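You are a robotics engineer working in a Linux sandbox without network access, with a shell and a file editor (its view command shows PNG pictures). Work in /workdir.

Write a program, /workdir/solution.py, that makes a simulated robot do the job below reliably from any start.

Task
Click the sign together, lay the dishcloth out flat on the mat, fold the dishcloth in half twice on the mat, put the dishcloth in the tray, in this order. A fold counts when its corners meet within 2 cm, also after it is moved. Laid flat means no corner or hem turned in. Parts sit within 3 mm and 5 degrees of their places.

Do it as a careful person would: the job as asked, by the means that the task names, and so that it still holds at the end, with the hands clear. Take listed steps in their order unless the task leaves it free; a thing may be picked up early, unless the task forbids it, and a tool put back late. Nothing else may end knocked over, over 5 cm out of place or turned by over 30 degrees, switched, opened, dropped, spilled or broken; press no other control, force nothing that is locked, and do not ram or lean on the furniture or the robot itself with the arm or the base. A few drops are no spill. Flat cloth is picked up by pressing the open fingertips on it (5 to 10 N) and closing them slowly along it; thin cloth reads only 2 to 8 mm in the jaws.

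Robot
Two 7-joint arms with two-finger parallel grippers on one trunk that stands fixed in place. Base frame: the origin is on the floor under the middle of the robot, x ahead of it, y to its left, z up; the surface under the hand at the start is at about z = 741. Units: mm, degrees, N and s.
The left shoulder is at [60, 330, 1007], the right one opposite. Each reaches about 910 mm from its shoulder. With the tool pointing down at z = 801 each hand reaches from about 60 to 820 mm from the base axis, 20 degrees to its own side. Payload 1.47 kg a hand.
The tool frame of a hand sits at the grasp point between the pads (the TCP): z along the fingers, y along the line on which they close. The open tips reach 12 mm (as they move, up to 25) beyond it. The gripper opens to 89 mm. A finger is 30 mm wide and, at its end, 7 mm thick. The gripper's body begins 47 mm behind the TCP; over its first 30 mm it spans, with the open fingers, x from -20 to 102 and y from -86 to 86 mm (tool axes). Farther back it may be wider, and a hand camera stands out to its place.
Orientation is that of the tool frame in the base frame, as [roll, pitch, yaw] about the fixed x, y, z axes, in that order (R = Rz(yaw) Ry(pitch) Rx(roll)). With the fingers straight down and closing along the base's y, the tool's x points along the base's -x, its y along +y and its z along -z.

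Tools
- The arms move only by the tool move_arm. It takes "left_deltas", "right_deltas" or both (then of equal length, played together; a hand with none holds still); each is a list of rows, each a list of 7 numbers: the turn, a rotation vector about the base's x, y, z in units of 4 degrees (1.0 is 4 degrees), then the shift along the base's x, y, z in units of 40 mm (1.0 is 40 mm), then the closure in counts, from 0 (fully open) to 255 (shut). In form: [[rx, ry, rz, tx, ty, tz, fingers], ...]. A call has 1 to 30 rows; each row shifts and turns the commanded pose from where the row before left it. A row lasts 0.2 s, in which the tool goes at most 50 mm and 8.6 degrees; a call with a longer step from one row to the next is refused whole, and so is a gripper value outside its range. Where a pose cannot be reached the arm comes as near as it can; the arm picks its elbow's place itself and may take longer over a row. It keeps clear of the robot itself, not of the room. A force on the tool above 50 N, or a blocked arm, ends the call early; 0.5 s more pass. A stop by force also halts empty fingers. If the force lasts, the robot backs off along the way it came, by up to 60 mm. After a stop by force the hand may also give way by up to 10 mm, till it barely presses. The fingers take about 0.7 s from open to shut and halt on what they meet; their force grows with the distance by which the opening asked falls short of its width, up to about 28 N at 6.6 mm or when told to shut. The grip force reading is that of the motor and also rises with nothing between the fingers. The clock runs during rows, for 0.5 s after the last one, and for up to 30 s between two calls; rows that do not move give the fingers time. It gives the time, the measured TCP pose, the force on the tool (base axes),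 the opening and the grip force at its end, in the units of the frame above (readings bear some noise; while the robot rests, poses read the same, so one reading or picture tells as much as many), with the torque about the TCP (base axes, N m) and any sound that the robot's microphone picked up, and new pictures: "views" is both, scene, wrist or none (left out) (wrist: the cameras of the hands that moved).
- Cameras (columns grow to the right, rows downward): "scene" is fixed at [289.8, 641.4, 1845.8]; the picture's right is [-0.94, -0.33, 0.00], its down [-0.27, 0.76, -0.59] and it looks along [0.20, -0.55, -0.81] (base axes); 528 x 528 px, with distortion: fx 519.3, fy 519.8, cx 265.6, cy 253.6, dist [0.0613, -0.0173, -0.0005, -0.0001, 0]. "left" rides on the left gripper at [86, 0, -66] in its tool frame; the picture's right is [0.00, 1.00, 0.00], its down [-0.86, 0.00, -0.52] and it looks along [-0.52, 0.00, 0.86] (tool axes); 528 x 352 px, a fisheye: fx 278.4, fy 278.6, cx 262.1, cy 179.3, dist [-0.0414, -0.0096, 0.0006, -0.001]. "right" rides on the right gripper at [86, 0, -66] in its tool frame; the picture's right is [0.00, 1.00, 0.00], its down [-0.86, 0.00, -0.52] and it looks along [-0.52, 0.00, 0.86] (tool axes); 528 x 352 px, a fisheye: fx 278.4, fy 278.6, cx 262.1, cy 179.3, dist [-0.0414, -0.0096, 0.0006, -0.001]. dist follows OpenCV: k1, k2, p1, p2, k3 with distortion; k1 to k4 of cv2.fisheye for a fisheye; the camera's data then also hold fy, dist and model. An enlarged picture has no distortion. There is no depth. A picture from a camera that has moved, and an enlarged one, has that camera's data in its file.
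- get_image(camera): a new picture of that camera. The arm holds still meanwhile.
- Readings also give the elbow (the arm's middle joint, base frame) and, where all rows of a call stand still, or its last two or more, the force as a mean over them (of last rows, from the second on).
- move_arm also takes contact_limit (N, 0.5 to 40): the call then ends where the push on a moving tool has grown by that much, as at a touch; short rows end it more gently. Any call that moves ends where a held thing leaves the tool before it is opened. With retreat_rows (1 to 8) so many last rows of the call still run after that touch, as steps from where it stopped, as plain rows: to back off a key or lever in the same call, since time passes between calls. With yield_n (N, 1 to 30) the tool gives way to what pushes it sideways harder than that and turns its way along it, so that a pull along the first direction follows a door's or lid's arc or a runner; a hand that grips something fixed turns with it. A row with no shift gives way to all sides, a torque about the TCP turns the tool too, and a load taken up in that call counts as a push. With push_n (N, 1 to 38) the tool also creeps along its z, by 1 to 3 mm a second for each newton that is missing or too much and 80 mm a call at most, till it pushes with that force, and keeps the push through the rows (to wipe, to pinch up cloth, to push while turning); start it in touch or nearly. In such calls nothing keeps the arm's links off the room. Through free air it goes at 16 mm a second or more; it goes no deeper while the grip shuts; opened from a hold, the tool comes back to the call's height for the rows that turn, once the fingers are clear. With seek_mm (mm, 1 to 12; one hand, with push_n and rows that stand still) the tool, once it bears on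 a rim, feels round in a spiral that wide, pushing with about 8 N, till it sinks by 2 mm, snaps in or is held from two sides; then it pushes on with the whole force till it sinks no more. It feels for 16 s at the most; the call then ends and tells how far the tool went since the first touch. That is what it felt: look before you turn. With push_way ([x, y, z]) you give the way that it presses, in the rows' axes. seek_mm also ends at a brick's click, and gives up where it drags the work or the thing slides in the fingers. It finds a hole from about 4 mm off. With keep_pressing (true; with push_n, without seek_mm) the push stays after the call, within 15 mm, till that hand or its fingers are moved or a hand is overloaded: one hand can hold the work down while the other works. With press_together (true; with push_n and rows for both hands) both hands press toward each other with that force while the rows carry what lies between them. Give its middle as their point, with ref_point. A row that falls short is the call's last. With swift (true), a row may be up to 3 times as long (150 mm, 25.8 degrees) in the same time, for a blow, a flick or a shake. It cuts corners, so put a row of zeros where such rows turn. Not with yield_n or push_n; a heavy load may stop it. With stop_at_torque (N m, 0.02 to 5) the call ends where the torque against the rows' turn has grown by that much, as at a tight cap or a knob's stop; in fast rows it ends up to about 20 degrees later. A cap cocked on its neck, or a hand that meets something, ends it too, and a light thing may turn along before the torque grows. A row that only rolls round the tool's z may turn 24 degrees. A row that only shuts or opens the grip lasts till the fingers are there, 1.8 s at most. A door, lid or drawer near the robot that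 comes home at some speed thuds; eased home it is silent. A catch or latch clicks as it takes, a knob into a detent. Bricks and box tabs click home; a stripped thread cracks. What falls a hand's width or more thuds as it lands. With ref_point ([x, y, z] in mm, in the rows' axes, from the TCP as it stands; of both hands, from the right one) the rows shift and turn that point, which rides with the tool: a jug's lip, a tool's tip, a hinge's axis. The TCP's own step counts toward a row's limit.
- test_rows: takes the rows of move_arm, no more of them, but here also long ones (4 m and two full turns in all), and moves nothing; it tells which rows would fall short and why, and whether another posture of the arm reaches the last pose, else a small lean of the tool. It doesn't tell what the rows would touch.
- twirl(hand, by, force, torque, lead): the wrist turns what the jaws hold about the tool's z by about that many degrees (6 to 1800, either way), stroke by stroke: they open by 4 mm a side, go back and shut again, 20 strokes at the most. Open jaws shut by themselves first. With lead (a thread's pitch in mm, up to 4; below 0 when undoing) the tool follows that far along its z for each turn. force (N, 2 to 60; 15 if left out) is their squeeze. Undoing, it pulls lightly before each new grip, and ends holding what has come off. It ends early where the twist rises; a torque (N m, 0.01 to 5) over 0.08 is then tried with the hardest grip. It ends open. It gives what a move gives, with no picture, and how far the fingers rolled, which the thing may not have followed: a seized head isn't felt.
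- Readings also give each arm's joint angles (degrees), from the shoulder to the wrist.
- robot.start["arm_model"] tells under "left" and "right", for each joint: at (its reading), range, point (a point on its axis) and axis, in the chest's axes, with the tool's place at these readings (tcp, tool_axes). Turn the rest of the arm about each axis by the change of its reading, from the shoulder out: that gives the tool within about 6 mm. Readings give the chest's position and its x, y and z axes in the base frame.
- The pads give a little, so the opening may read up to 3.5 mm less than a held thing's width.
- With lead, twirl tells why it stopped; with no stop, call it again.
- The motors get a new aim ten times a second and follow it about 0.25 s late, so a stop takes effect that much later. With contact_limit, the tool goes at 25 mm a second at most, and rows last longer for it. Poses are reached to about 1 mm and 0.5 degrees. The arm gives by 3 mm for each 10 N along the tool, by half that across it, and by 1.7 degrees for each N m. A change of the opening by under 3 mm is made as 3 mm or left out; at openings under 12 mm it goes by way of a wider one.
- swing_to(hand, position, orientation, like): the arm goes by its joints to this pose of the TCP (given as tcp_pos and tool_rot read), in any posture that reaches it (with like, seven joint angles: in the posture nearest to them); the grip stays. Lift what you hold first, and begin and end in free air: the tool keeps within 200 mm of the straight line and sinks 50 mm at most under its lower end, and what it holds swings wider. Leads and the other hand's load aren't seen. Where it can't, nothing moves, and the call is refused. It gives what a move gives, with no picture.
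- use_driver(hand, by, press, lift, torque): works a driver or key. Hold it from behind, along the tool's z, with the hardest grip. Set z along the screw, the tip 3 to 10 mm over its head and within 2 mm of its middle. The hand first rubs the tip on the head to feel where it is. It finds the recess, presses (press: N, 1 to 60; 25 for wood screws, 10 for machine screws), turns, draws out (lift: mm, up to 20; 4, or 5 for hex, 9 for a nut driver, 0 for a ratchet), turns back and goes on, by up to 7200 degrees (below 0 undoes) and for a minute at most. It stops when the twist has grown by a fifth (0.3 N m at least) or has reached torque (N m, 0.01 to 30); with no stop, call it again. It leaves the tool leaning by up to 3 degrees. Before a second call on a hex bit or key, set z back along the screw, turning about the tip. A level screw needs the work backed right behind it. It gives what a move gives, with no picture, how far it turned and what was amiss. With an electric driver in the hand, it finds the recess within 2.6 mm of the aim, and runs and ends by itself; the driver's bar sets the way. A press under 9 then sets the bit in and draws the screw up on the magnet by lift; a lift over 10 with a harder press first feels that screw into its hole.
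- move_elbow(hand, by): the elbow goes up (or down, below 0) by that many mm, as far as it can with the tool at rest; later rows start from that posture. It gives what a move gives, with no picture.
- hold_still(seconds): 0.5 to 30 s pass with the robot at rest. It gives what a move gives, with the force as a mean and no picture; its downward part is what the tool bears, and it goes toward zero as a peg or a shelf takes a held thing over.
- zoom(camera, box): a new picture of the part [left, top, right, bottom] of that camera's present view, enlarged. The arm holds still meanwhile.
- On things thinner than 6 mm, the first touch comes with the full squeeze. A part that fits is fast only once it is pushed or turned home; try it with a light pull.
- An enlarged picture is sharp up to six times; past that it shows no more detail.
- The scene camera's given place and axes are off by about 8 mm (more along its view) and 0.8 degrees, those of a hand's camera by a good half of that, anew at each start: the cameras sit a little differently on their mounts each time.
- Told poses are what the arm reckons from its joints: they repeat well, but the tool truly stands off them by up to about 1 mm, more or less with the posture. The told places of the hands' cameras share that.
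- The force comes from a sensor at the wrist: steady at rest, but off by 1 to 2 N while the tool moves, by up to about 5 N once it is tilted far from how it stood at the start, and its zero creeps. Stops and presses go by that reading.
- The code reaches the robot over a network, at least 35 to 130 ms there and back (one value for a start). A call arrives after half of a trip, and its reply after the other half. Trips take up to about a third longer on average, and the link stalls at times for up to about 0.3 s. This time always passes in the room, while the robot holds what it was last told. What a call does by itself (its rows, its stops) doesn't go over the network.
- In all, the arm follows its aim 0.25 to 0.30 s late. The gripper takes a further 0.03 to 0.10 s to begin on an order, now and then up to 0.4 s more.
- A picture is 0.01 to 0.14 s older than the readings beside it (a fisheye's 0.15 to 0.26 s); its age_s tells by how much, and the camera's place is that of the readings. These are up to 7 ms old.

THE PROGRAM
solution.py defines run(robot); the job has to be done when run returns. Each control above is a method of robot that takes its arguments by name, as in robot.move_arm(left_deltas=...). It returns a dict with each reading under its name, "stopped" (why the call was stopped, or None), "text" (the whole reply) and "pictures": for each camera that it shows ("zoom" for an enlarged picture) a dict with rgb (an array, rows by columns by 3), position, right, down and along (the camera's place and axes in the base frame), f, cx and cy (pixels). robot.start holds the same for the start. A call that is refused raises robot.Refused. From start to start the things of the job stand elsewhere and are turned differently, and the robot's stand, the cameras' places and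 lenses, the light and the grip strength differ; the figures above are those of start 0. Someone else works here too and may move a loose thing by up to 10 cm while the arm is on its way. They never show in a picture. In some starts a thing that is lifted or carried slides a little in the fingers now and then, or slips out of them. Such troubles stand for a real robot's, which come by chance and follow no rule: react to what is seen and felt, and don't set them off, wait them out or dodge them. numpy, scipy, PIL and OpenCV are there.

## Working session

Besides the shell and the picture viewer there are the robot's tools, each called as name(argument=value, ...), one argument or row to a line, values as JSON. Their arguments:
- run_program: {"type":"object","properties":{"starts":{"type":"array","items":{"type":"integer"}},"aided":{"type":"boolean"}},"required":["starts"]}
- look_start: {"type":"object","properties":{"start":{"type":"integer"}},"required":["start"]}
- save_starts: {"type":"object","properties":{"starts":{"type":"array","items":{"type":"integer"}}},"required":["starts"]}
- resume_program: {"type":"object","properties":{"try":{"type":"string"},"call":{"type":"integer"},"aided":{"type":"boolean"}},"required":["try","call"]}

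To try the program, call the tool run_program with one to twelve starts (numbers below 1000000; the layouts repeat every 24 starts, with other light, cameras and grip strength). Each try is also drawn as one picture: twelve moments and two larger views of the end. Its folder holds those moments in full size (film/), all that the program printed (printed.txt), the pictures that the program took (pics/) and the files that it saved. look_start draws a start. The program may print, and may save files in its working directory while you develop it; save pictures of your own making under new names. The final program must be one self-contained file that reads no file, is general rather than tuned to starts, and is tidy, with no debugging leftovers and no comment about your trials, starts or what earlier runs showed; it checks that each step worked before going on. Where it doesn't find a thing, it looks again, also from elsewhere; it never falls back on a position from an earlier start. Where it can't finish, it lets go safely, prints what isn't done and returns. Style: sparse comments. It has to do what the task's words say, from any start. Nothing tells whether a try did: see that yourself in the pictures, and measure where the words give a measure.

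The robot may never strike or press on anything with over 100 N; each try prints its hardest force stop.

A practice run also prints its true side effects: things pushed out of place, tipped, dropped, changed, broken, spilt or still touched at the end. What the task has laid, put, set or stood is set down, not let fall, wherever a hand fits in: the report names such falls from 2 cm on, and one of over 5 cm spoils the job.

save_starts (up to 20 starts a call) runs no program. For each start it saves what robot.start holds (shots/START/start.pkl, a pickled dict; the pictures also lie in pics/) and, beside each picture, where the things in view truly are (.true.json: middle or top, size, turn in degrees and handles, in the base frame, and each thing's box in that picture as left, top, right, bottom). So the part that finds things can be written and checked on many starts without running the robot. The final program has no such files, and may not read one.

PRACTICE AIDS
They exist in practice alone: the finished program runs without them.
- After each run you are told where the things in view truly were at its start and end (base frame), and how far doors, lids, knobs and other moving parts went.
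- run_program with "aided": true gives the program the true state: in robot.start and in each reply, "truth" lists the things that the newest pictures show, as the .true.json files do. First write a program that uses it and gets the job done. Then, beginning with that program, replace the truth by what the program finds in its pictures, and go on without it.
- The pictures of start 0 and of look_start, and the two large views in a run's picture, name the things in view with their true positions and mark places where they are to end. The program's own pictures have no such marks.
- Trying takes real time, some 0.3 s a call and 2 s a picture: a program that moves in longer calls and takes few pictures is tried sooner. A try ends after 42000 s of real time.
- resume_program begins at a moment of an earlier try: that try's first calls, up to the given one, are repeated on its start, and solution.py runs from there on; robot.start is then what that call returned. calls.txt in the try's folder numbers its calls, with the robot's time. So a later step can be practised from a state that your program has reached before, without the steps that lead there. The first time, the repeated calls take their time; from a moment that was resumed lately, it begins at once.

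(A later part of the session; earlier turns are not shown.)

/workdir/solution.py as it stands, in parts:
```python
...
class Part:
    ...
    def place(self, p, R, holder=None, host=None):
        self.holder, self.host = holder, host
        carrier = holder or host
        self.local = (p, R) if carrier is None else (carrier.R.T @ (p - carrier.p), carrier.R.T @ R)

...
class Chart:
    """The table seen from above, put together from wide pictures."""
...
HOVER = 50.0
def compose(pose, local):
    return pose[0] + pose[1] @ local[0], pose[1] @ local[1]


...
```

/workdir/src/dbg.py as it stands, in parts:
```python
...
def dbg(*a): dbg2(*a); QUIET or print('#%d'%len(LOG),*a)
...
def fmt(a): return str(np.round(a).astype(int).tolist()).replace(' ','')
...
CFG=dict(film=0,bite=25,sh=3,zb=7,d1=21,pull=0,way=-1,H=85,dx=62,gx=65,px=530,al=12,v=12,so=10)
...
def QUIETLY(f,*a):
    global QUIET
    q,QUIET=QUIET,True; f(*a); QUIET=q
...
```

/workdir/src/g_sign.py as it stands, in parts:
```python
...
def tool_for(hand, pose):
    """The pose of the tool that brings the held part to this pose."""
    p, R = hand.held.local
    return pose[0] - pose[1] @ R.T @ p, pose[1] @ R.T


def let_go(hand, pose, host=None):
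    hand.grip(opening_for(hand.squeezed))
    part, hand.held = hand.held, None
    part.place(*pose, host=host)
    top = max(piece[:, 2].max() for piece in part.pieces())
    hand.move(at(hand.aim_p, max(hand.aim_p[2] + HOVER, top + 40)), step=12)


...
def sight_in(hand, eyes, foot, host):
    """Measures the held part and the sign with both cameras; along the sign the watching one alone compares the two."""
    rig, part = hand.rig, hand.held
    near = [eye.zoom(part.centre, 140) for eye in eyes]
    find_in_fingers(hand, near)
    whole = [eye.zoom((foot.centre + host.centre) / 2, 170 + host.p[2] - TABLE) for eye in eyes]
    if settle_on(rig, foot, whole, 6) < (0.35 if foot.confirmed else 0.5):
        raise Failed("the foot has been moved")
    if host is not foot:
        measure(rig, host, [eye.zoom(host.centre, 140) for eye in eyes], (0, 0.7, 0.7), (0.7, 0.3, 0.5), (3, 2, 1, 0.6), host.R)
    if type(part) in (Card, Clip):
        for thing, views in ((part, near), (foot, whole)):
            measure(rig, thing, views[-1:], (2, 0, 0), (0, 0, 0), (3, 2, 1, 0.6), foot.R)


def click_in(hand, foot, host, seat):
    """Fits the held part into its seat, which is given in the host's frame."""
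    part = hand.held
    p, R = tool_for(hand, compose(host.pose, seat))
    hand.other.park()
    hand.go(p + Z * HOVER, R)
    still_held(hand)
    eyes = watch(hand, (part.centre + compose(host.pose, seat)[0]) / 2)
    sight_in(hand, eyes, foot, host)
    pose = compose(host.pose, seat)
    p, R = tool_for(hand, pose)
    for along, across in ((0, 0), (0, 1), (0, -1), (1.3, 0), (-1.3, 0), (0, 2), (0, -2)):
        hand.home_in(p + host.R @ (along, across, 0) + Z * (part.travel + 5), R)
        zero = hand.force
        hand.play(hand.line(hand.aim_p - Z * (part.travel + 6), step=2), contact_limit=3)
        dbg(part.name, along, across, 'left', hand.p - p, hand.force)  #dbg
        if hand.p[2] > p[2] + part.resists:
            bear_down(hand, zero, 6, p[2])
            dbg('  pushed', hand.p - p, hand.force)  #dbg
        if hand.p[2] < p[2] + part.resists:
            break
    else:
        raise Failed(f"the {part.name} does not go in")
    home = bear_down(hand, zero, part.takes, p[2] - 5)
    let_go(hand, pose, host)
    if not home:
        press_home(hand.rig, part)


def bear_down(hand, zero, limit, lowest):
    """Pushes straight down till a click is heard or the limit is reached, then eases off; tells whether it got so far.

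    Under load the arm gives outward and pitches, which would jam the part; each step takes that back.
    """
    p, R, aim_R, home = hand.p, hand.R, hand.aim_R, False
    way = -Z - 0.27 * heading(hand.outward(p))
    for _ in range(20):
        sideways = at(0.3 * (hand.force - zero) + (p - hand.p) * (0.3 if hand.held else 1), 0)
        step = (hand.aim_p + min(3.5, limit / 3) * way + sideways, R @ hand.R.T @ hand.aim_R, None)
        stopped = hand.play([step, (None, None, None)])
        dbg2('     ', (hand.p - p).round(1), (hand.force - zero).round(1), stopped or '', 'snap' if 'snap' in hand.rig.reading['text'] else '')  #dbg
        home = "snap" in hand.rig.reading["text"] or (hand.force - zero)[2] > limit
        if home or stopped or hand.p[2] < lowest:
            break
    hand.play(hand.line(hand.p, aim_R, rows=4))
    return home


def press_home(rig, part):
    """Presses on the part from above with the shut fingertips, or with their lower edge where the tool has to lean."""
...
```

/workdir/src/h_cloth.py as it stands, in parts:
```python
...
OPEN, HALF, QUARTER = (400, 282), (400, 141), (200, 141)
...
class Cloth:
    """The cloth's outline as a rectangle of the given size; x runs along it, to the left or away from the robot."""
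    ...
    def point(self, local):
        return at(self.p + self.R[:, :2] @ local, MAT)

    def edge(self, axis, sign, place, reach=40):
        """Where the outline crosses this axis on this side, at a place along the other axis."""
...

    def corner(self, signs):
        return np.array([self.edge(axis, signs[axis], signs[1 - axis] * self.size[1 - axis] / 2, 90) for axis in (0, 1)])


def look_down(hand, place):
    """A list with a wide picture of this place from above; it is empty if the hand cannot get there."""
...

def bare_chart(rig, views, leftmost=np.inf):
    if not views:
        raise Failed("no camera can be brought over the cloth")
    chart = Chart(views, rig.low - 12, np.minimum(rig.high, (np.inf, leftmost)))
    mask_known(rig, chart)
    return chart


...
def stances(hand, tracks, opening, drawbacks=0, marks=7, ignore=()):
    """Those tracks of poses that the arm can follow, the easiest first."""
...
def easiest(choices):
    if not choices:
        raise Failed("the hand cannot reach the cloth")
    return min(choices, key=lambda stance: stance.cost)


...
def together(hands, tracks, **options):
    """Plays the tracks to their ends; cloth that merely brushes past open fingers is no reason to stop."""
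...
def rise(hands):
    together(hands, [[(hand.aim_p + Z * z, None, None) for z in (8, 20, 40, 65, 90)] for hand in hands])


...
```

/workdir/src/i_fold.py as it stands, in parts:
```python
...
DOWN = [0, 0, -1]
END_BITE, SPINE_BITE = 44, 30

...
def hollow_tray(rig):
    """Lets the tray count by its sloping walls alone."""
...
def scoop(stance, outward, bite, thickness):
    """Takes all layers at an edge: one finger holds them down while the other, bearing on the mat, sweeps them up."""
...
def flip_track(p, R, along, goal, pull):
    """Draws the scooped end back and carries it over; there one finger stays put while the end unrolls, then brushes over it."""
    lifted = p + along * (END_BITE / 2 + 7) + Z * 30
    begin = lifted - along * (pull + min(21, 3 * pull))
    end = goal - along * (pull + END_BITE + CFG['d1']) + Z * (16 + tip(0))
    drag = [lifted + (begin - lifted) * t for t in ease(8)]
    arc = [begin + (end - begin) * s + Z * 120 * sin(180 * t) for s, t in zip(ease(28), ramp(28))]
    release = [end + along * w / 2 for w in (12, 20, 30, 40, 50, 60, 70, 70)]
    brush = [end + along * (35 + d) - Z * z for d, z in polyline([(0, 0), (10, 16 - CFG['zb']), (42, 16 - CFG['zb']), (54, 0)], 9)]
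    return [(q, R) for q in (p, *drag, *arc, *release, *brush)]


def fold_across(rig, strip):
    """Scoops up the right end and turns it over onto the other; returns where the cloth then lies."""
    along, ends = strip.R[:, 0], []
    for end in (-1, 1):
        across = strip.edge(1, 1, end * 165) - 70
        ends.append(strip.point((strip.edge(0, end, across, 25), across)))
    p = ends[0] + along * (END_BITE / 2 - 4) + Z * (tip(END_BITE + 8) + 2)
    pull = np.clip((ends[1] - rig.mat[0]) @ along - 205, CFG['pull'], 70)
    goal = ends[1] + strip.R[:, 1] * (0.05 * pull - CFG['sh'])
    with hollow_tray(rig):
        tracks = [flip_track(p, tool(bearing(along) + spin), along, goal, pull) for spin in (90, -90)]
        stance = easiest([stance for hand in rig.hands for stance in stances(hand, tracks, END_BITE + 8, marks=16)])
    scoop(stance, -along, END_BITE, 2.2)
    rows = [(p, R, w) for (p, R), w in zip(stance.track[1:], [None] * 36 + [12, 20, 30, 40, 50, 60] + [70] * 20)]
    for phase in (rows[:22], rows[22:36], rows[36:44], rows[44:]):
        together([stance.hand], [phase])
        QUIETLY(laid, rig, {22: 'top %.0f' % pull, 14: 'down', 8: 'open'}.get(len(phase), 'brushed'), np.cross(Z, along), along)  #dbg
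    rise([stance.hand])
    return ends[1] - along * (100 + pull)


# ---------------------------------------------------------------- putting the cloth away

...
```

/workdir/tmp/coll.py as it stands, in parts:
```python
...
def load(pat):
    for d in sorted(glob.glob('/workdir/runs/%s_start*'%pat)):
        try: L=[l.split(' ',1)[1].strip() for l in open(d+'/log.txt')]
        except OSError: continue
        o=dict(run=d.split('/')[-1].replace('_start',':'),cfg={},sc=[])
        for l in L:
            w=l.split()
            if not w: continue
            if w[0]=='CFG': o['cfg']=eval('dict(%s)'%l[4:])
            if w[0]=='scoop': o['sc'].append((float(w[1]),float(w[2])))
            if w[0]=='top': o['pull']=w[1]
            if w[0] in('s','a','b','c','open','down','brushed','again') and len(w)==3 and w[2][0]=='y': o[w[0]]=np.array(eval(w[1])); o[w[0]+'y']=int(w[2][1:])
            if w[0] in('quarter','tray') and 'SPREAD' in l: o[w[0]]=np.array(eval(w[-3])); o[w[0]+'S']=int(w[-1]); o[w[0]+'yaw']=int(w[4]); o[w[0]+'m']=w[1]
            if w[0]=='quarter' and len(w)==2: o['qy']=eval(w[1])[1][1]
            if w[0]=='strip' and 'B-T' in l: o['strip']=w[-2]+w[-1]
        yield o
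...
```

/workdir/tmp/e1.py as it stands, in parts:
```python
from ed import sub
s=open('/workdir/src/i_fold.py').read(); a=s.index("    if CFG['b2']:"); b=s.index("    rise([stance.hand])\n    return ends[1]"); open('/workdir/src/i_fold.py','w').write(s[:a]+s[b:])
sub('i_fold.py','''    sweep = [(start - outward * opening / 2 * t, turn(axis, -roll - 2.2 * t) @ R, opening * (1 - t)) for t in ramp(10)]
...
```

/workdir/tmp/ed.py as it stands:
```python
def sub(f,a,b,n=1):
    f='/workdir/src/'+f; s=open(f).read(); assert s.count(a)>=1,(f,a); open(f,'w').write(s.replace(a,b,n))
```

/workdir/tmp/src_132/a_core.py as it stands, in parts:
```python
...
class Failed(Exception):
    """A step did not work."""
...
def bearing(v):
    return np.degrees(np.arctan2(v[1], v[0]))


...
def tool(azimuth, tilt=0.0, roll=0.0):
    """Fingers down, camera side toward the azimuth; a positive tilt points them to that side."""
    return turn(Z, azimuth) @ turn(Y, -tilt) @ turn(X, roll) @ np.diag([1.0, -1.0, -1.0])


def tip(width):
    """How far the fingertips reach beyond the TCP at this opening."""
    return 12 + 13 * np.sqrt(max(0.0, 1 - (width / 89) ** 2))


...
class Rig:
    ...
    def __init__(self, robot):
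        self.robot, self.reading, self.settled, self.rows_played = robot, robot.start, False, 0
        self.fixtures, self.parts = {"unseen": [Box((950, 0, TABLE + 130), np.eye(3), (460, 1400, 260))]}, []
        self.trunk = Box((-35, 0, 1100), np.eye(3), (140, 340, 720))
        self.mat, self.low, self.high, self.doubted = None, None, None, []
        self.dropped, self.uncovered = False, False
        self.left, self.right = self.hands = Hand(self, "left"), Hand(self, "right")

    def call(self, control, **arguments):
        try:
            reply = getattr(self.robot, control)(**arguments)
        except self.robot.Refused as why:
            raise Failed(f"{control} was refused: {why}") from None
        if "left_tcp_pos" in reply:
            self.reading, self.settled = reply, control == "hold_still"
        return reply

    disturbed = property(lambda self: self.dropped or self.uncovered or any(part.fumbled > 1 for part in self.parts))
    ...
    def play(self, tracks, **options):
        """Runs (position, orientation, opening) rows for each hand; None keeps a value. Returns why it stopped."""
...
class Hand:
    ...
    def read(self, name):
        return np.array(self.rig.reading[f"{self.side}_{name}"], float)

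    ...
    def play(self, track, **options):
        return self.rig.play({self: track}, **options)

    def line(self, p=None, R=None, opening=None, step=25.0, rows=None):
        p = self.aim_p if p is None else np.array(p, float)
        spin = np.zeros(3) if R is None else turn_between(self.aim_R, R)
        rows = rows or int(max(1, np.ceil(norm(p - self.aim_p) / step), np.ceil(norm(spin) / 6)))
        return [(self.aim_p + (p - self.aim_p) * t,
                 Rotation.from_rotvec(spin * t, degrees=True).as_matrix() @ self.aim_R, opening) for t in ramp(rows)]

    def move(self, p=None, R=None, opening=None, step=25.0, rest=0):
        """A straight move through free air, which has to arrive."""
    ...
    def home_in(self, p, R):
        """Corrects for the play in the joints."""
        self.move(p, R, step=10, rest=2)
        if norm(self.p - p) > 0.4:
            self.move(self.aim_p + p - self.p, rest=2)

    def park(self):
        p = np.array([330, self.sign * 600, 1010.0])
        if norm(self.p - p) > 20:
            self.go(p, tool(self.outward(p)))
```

```bash
cd /workdir && cat dev/e71.py && cat dev/e73.py && cat tmp/lib.py tmp/ed.py
```

```text
_click=click_in; DROPPED=set()
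def click_in(hand,foot,host,seat):
    part=hand.held; rig=hand.rig
    if part.name in ('post','frame','clip') and part.name not in DROPPED:
        DROPPED.add(part.name); rng=np.random.default_rng(int(abs(foot.p[0]*1000+len(DROPPED))))
        p,R=tool_for(hand,compose(host.pose,seat)); hand.other.park()
        off=np.array([rng.uniform(10,55),rng.choice((-1,1))*rng.uniform(20,90),50]) if part.name=='post' else np.array([rng.uniform(-80,20),rng.choice((-1,1))*rng.uniform(70,140),40])
        R=turn(Z,rng.uniform(-25,25))@turn(Y,-12)@R
        with contextlib.suppress(Failed): hand.go(p+Z*60,R); hand.move(p+off+Z*10)
        hand.grip(60); hand.play([(None,None,None)]*4); hand.move(hand.aim_p+Z*30); hand.grip(0)
        rig.call('get_image',camera='scene'); dbg('TESTDROP',part.name,[(t['centre'],t['yaw'],t['tilt']) for t in truth(rig,{'post':'sign post','frame':'card frame','clip':'header clip'}[part.name],False)],fmt(foot.p))
        still_held(hand)
    _click(hand,foot,host,seat)
def card_test(rig):
    card=rig.all(Card)[0]; spot=free_spot(rig)
    hand,grip,pose,final=plan(rig,card,(spot+Z*60,turn(Z,90)),spot); pick(hand,card,grip)
    p,R=tool_for(hand,pose); hand.go(p,R); hand.move(p-Z*35,turn(Y,-30)@R); hand.grip(60); hand.play([(None,None,None)]*5); hand.move(hand.aim_p+Z*60); hand.held=None; rig.parts.remove(card)
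    for push,tilt,roll in ((3,0,0),(8,0,0),(15,0,0),(25,0,0),(8,20,0),(8,0,1),(15,0,-1)):
        hand.park(); rig.call('get_image',camera='scene'); t=truth(rig,'offer card',False)[0]; print('card',t['centre'],t['yaw'],t['tilt'])
        c=at(t['centre'],MAT); ways=[]
        for spin in (0,180):
            R=tool(t['yaw']+spin,tilt,roll); ways.append((hand.chain.postures(c-R[:,2]*tip(76),R)[1][0],R))
        R=min(ways,key=lambda w:w[0])[1]; p=c-R[:,2]*tip(76)+Z*15*sin(tilt)
        hand.grip(76); hand.go(p+Z*50,R); hand.move(p+Z*4,step=10,rest=2)
        if roll==0 and tilt==0: bear_on([hand],push)
        else: hand.play([(None,None,None)]*8,push_n=push,push_way=DOWN)
        hand.play([(None,None,w) for w in (72,68,64,60,56,52,48,48,48,48)],push_n=push,push_way=DOWN); w0=hand.width
        hand.eye.zoom(c,140)
        hand.play(hand.line(hand.aim_p+Z*25,step=4)+[(None,None,None)]*3); hand.eye.zoom(c,140); t=truth(rig,'offer card',False)[0]
        print('push',push,tilt,roll,'w',w0,hand.width,t['centre'],t['tilt'])
        hand.play(hand.line(hand.aim_p-Z*18,step=4)); hand.grip(85); hand.move(hand.aim_p+Z*60)
def run(robot):
    rig=Rig(robot); survey(rig)
    try:
        if abs(rig.mat[0][0]-490)<10 and abs(rig.mat[0][1]+100)<10 and rig.all(Card)[0].p[1]<165: return card_test(rig)
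        build_sign(rig); print('SIGN OK',len(LOG))
    except (Failed,Hopeless) as why: print('STOPPED',why,len(LOG))
    withdraw(rig)
def run(robot):
    rig=recall(robot); del rig.fixtures['sign']
    card=rig.all(Card)[0]; spot=free_spot(rig); hand=rig.left
    for _ in range(3):
        try:
            if not inspect(rig,card): break
            hand,grip,pose,final=plan(rig,card,(spot+Z*60,turn(Z,90)),spot); pick(hand,card,grip)
            p,R=tool_for(hand,pose); hand.go(p,R); hand.move(p-Z*35,turn(Y,-30)@R); hand.grip(60); hand.play([(None,None,None)]*5); hand.move(hand.aim_p+Z*60); break
        except Failed as why:
            print(why)
            with contextlib.suppress(Failed): still_held(hand)
            back_off(rig)
    hand.held=None; rig.parts.remove(card)
    trials={77:((8,20,0),(8,28,0),(15,20,0),(4,20,0),(8,12,0),(8,20,80),(8,28,80)),
            76:((4,28,0),(8,20,0),(15,28,0),(8,28,81),(4,20,81),(8,8,0),(8,-20,0)),
            82:((8,28,0),(8,28,0),(2,28,0),(8,33,0),(8,15,0),(25,20,0),(8,-40,0))}[rig.layout]
    def where():
        t=truth(rig,'offer card',False)[0]; return t
    for push,tilt,shut in trials:
      try:
        hand.park(); rig.call('get_image',camera='scene'); t=where()
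        c=at(t['centre'],MAT); ways=[]
        for spin in (90,-90):
            R=tool(t['yaw']+spin,-tilt); p=c+heading(t['yaw']+spin)*23*np.sign(tilt)-R[:,2]*tip(88)-R[:,0]*15*np.sign(tilt)
            ways.append((hand.chain.postures(p,R)[1][0],p,R))
        _,p,R=min(ways,key=lambda w:w[0])
        hand.grip(89); hand.go(p+Z*50,R); hand.home_in(p+Z*7,R)
        hand.play([(None,None,None)]*8,push_n=push,push_way=DOWN); z0=hand.p[2]-p[2]
        hand.play([(None,None,max(w,shut)) for w in (85,81,77,73,0,0,0,0)],push_n=push,push_way=DOWN); w0=hand.width; z1=hand.p[2]-p[2]
        hand.eye.zoom(c,160)
        hand.play(hand.line(hand.aim_p+Z*25,step=4)+[(None,None,None)]*3); hand.eye.zoom(c,160); t1=where(); w1=hand.width; t2=t1
        low=hand.aim_p
        if w1>70:
            axis=R[:,1]; sgn=max((1,-1),key=lambda s:(turn(axis,s*60)@R)[2,0]*np.sign(tilt))
            hand.move(low+Z*60); hand.play(hand.line(low+Z*90,turn(axis,sgn*60)@R)+[(None,None,None)]*3); hand.eye.zoom(hand.p,160); t2=where()
            hand.play(hand.line(low+Z*60,R))
        print('push',push,'tilt',tilt,'shut',shut,'| from',t['centre'],t['yaw'],'z %.1f %.1f'%(z0,z1),'w',w0,w1,hand.width,'lift',t1['centre'],t1['tilt'],'turned',t2['centre'],t2['tilt'])
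        hand.play(hand.line(low-Z*20,step=6)); hand.grip(89); hand.move(hand.aim_p+Z*60)
      except Failed as why: print('failed',why); hand.grip(89); back_off(rig)
import glob,pickle
exec(''.join(open(f).read() for f in sorted(glob.glob('/workdir/src/[a-z]_*.py')))+open('/workdir/src/dbg.py').read())
class Fake:
    def __init__(s,n): s.start=pickle.load(open(f'/workdir/shots/{n}/start.pkl','rb'))
def survey(n):
    d=glob.glob(f'/workdir/runs/04[45]_start{n+24}/out.pkl')[0]; o=pickle.load(open(d,'rb'))
    T={}
    for t in o.pop('truth'): T.setdefault(t['name'],[]).append(t)
    return {k:View(*v) for k,v in o.items()},T
def save(name,ims,cols,W=1600):
    ims=[np.clip(i,0,255).astype(np.uint8) for i in ims]; ims=[cv2.cvtColor(i,cv2.COLOR_GRAY2RGB) if i.ndim==2 else i for i in ims]
    h=max(i.shape[0] for i in ims); w=max(i.shape[1] for i in ims); out=np.zeros((h*((len(ims)+cols-1)//cols),w*cols,3),np.uint8)
    for k,i in enumerate(ims): out[h*(k//cols):,w*(k%cols):][:i.shape[0],:i.shape[1]]=i
    if out.shape[1]>W: out=cv2.resize(out,(W,out.shape[0]*W//out.shape[1]),interpolation=cv2.INTER_AREA)
    cv2.imwrite('/workdir/tmp/'+name,out[...,::-1])
def closeups(n):
    o=pickle.load(open(f'/workdir/runs/046_start{n}/out.pkl','rb')); return {k:View(*v) for k,v in o.items()}
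def overlay(v,pieces,hidden=None,g=.6,sp=1.5):
    im=(255*(v.rgb/255)**g).astype(np.uint8).copy()
    pts,nr=outline(v,pieces,hidden or [],sp)
    for u in v.project(pts): cv2.circle(im,tuple((u*8).round().astype(int).tolist()),9,(255,255,0),-1,shift=3)
    return im
def dark(v): return -np.log(cv2.GaussianBlur(v.rgb[...,2],(0,0),.8)+12)
import json
def picview(f,mount,width=89):
    j=json.load(open(f[:-3]+'json')); pic={k:(np.array(v) if not isinstance(v,str) else v) for k,v in j.items()}; pic['rgb']=cv2.imread(f)[...,::-1]
    A=np.array([j[k] for k in ('right','down','along')]); R=A.T@np.array([[0,1,0],[-cos(31.1),0,-sin(31.1)],[-sin(31.1),0,cos(31.1)]])
    return View(pic,pic['position']-R@[86,0,-66],R,width,np.array(mount))
def unpack(t):
    pic=dict(t[0]); pic['rgb']=cv2.imdecode(pic['rgb'],1); return View(pic,*t[1:])
KINDS={'foot':Foot,'post':Post,'frame':Frame,'card':Card,'clip':Clip}
def dataset(pat='runs/06[01]_start*/data.pkl'):
    for f in sorted(glob.glob(pat)):
        o=pickle.load(open(f,'rb')); rig=Rig(Fake(0)); st=o['state']; rig.mat,rig.low,rig.high=st['mat'],st['low'],st['high']
        rig.fixtures={k:[Box(*b) for b in v] for k,v in st['fixtures'].items()}
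        rig.parts=[KINDS[n](*pose) for n,pose in st['parts'] if n!='post']+[true_part(t) for t in o['truth'].get('sign post',[])]
        yield int(f.split('start')[1].split('/')[0]),rig,o
def sub(f,a,b,n=1):
    f='/workdir/src/'+f; s=open(f).read(); assert s.count(a)>=1,(f,a); open(f,'w').write(s.replace(a,b,n))
```

```bash
cd /workdir && cat dev/e69.py tmp/coll.py tmp/design.py && grep -H "top [0-9]" runs/13[4-8]_start*/log.txt | sed 's/runs\///; s/\/log.txt//' | awk '{print $1,$2,$3}' | sed 's/:#[0-9]*//' | sort -t_ -k2 | awk '{printf "%s:%s  ",$1,$3}'; ls states
```

```text
def run(robot):
    global QUIET; c=CFG; QUIET=True
    rig=recall(robot); keep(rig); rig.left_to_do=collections.defaultdict(int,{"putting the cloth in the tray":0})
    line=[l for l in open('/workdir/dev/cfgs.txt') if l.startswith(('%d '%rig.layout,'* '))][0].split(' ',1)[1].strip(); dbg2('CFG',line)
    c.update(eval('dict(%s)'%line))
    try: do_cloth(rig)
    except (Failed,Hopeless) as why: print('FAILED',why); peek(rig,'end')
import sys,glob,re,numpy as np
def load(pat):
    for d in sorted(glob.glob('/workdir/runs/%s_start*'%pat)):
        try: L=[l.split(' ',1)[1].strip() for l in open(d+'/log.txt')]
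        except OSError: continue
        o=dict(run=d.split('/')[-1].replace('_start',':'),cfg={},sc=[])
        for l in L:
            w=l.split()
            if not w: continue
            if w[0]=='CFG': o['cfg']=eval('dict(%s)'%l[4:])
            if w[0]=='scoop': o['sc'].append((float(w[1]),float(w[2])))
            if w[0]=='top': o['pull']=w[1]
            if w[0] in('s','a','b','c','open','down','brushed','again') and len(w)==3 and w[2][0]=='y': o[w[0]]=np.array(eval(w[1])); o[w[0]+'y']=int(w[2][1:])
            if w[0] in('quarter','tray') and 'SPREAD' in l: o[w[0]]=np.array(eval(w[-3])); o[w[0]+'S']=int(w[-1]); o[w[0]+'yaw']=int(w[4]); o[w[0]+'m']=w[1]
            if w[0]=='quarter' and len(w)==2: o['qy']=eval(w[1])[1][1]
            if w[0]=='strip' and 'B-T' in l: o['strip']=w[-2]+w[-1]
        yield o
f=lambda a:str(np.array(a).tolist()).replace(' ','')
if __name__=='__main__':
  for o in load(sys.argv[1]):
    g=lambda k:f(o[k][2]) if k in o else '-'
    print(o['run'],','.join('%s%s'%kv for kv in o['cfg'].items()),o.get('strip',''),'p'+o.get('pull','-'),'sc',' '.join('%.0f/%.0f'%s for s in o['sc']),'B',g('brushed'),'| Q',f(o['quarter']) if 'quarter' in o else '-',o.get('quarterS'),'dy',o.get('qy',0)-o.get('openy',0),'|',g('s'),g('b'),'| T',f(o['tray']) if 'tray' in o else '-',o.get('trayS'),o.get('traym',''))
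import sys,random
starts=eval(sys.argv[1]); F=eval('dict(%s)'%sys.argv[2]); n=len(starts); import numpy as np
best=None
for _ in range(3000):
    cols={k:random.sample((list(v)*n)[:n],n) for k,v in F.items()}
    var=[c for c in cols.values() if len(set(c))>1]
    C=np.abs(np.corrcoef(var)-np.eye(len(var))).max() if len(var)>1 else 0
    if best is None or C<best[0]: best=C,cols
open('/workdir/dev/cfgs.txt','w').write(''.join('%d %s\n'%(72+s%24,','.join('%s=%s'%(k,v[i]) for k,v in best[1].items())) for i,s in enumerate(starts)))
134_start121:18  134_start122:51  134_start123:20  134_start124:2  134_start125:0  134_start126:0  134_start128:0  134_start129:0  134_start130:0  134_start131:0  135_start72:0  136_start72:0  137_start72:0  136_start74:61  135_start74:62  137_start75:24  135_start75:25  136_start75:26  135_start76:0  137_start76:2  136_start76:5  135_start77:0  135_start78:0  136_start78:0  135_start79:26  136_start79:26  135_start80:0  135_start82:0  137_start82:0  136_start83:0  135_start86:0  136_start87:0  136_start89:0  135_start90:0  136_start90:0  137_start90:0  136_start91:46  135_start91:47  136_start94:0  137_start94:0  72.pkl
73.pkl
74.pkl
75.pkl
76.pkl
77.pkl
78.pkl
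79.pkl
80.pkl
81.pkl
82.pkl
83.pkl
85.pkl
86.pkl
87.pkl
89.pkl
90.pkl
91.pkl
94.pkl
95.pkl
```

```bash
cd /workdir && cp -r src tmp/src_141 && cat > tmp/p.py <<'E'
from ed import sub
sub('a_core.py','self.dropped, self.uncovered = False, False','self.dropped, self.uncovered, self.clicks = False, False, 0')
sub('a_core.py','''            self.reading, self.settled = reply, control == "hold_still"
''','''            self.reading, self.settled = reply, control == "hold_still"
        self.clicks += "snap" in reply["text"]
''')
sub('g_sign.py','''    part = hand.held
    p, R = tool_for(hand, compose(host.pose, seat))
    hand.other.park()''','''    rig, part = hand.rig, hand.held
    p, R = tool_for(hand, compose(host.pose, seat))
    hand.other.park()''')
sub('g_sign.py','''    for along, across in ((0, 0), (0, 1), (0, -1), (1.3, 0), (-1.3, 0), (0, 2), (0, -2)):
        hand.home_in(p + host.R @ (along, across, 0) + Z * (part.travel + 5), R)
''','''    hand.move(p + Z * HOVER, R)
    clicks = rig.clicks
    if hand.play(hand.line(p + Z * (part.travel + 5), step=2.5), contact_limit=4) and rig.clicks == clicks:
        raise Failed(f"the {part.name} has slid in the fingers")
    for along, across in ((0, 0), (0, 1), (0, -1), (1.3, 0), (-1.3, 0), (0, 2), (0, -2)):
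        if rig.clicks > clicks:
            break
        hand.home_in(p + host.R @ (along, across, 0) + Z * (part.travel + 5), R)
''')
sub('g_sign.py','''    home = bear_down(hand, zero, part.takes, p[2] - 5)
    let_go(hand, pose, host)
    if not home:
        press_home(hand.rig, part)''','''    home = rig.clicks > clicks or bear_down(hand, zero, part.takes, p[2] - 5)
    let_go(hand, pose, host)
    if not home:
        press_home(rig, part)''')
sub('g_sign.py','''    p, R, aim_R, home = hand.p, hand.R, hand.aim_R, False
''','''    p, R, aim_R, clicks = hand.p, hand.R, hand.aim_R, hand.rig.clicks
''')
sub('g_sign.py','''home = "snap" in hand.rig.reading["text"] or''','''home = hand.rig.clicks > clicks or''')
sub('h_cloth.py','''    def corner(self, signs):''','''    def end(self, sign):
        """The middle of one end of the folded cloth, reckoned from the crease."""
        across = self.edge(1, 1, sign * (self.size[0] / 2 - 35)) - 70
        return self.point((self.edge(0, sign, across, 25), across))

    def corner(self, signs):''')
sub('h_cloth.py','''def bare_chart(rig, views, leftmost=np.inf):''','''def bare_chart(rig, views, rightmost=-np.inf):''')
sub('h_cloth.py','''Chart(views, rig.low - 12, np.minimum(rig.high, (np.inf, leftmost)))''','''Chart(views, np.maximum(rig.low - 12, (-np.inf, rightmost)), rig.high)''')
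sub('i_fold.py','END_BITE, SPINE_BITE = 44, 30','END_BITE = 44')
s=open('../src/i_fold.py').read()
a=s.index('def fold_across'); b=s.index('# ---------------------------------------------------------------- putting')
s=s[:a]+'''def far_end(hand, place):
    """The strip's left end, which this hand looks at near the given place; that place if it cannot."""
    views = look_down(hand, place - Y * 50)
    hand.park()
    half = views and Cloth(bare_chart(hand.rig, views, place[1] - 200), QUARTER)
    dbg('far', half and half.match, half and fmt(half.end(1) - place))  #dbg
    return half.end(1) if half and half.match > 0.8 else place


def fold_across(rig, strip):
    """Scoops up the right end, draws the strip onto the mat and turns that end over onto the other; returns where the cloth then lies."""
    along, across, end = strip.R[:, 0], strip.R[:, 1], strip.end(1)
    p = strip.end(-1) + along * (END_BITE / 2 - 4) + Z * (tip(END_BITE + 8) + 2)
    pull = np.clip((end - rig.mat[0]) @ along - 205, 0, 70)
    end = end - along * pull
    with hollow_tray(rig):
        tracks = [flip_track(p, tool(bearing(along) + spin), along, end, pull) for spin in (90, -90)]
        stance = easiest([stance for hand in rig.hands for stance in stances(hand, tracks, END_BITE + 8, marks=16)])
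    hand, R = stance.hand, stance.track[0][1]
    scoop(stance, -along, END_BITE, 2.2)
    together([hand], [[(p, R, None) for p, R in stance.track[1:9]]])
    if pull > 8:
        end = far_end(hand.other, end)
    track = flip_track(p, R, along, end - across * CFG['sh'], pull)[9:]
    rows = [(p, R, w) for (p, R), w in zip(track, [None] * 28 + [12, 20, 30, 40, 50, 60] + [70] * 20)]
    for phase in (rows[:14], rows[14:28], rows[28:36], rows[36:]):
        together([hand], [phase])
        QUIETLY(laid, rig, {id(rows[0]): 'top %.0f' % pull, id(rows[14]): 'down', id(rows[28]): 'open'}.get(id(phase[0]), 'brushed'), np.cross(Z, along), along)  #dbg
    rise([hand])
    return end - along * 100


'''+s[b:]
s=s.replace("end = goal - along * (pull + END_BITE + CFG['d1'])","end = goal - along * (END_BITE + CFG['d1'])")
open('../src/i_fold.py','w').write(s)
sub('dbg.py','sh=3','sh=2')
E
cd tmp && python p.py && cd .. && grep -n "leftmost\|bare_chart" src/*.py; echo '* sh=2' > dev/cfgs.txt; ./mk.sh e69; python -c "import ast;ast.parse(open('solution.py').read())"
```

```text
src/h_cloth.py:67:def bare_chart(rig, views, rightmost=-np.inf):
src/h_cloth.py:81:    return Cloth(bare_chart(rig, views), size)
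src/i_fold.py:147:    half = views and Cloth(bare_chart(hand.rig, views, place[1] - 200), QUARTER)
```

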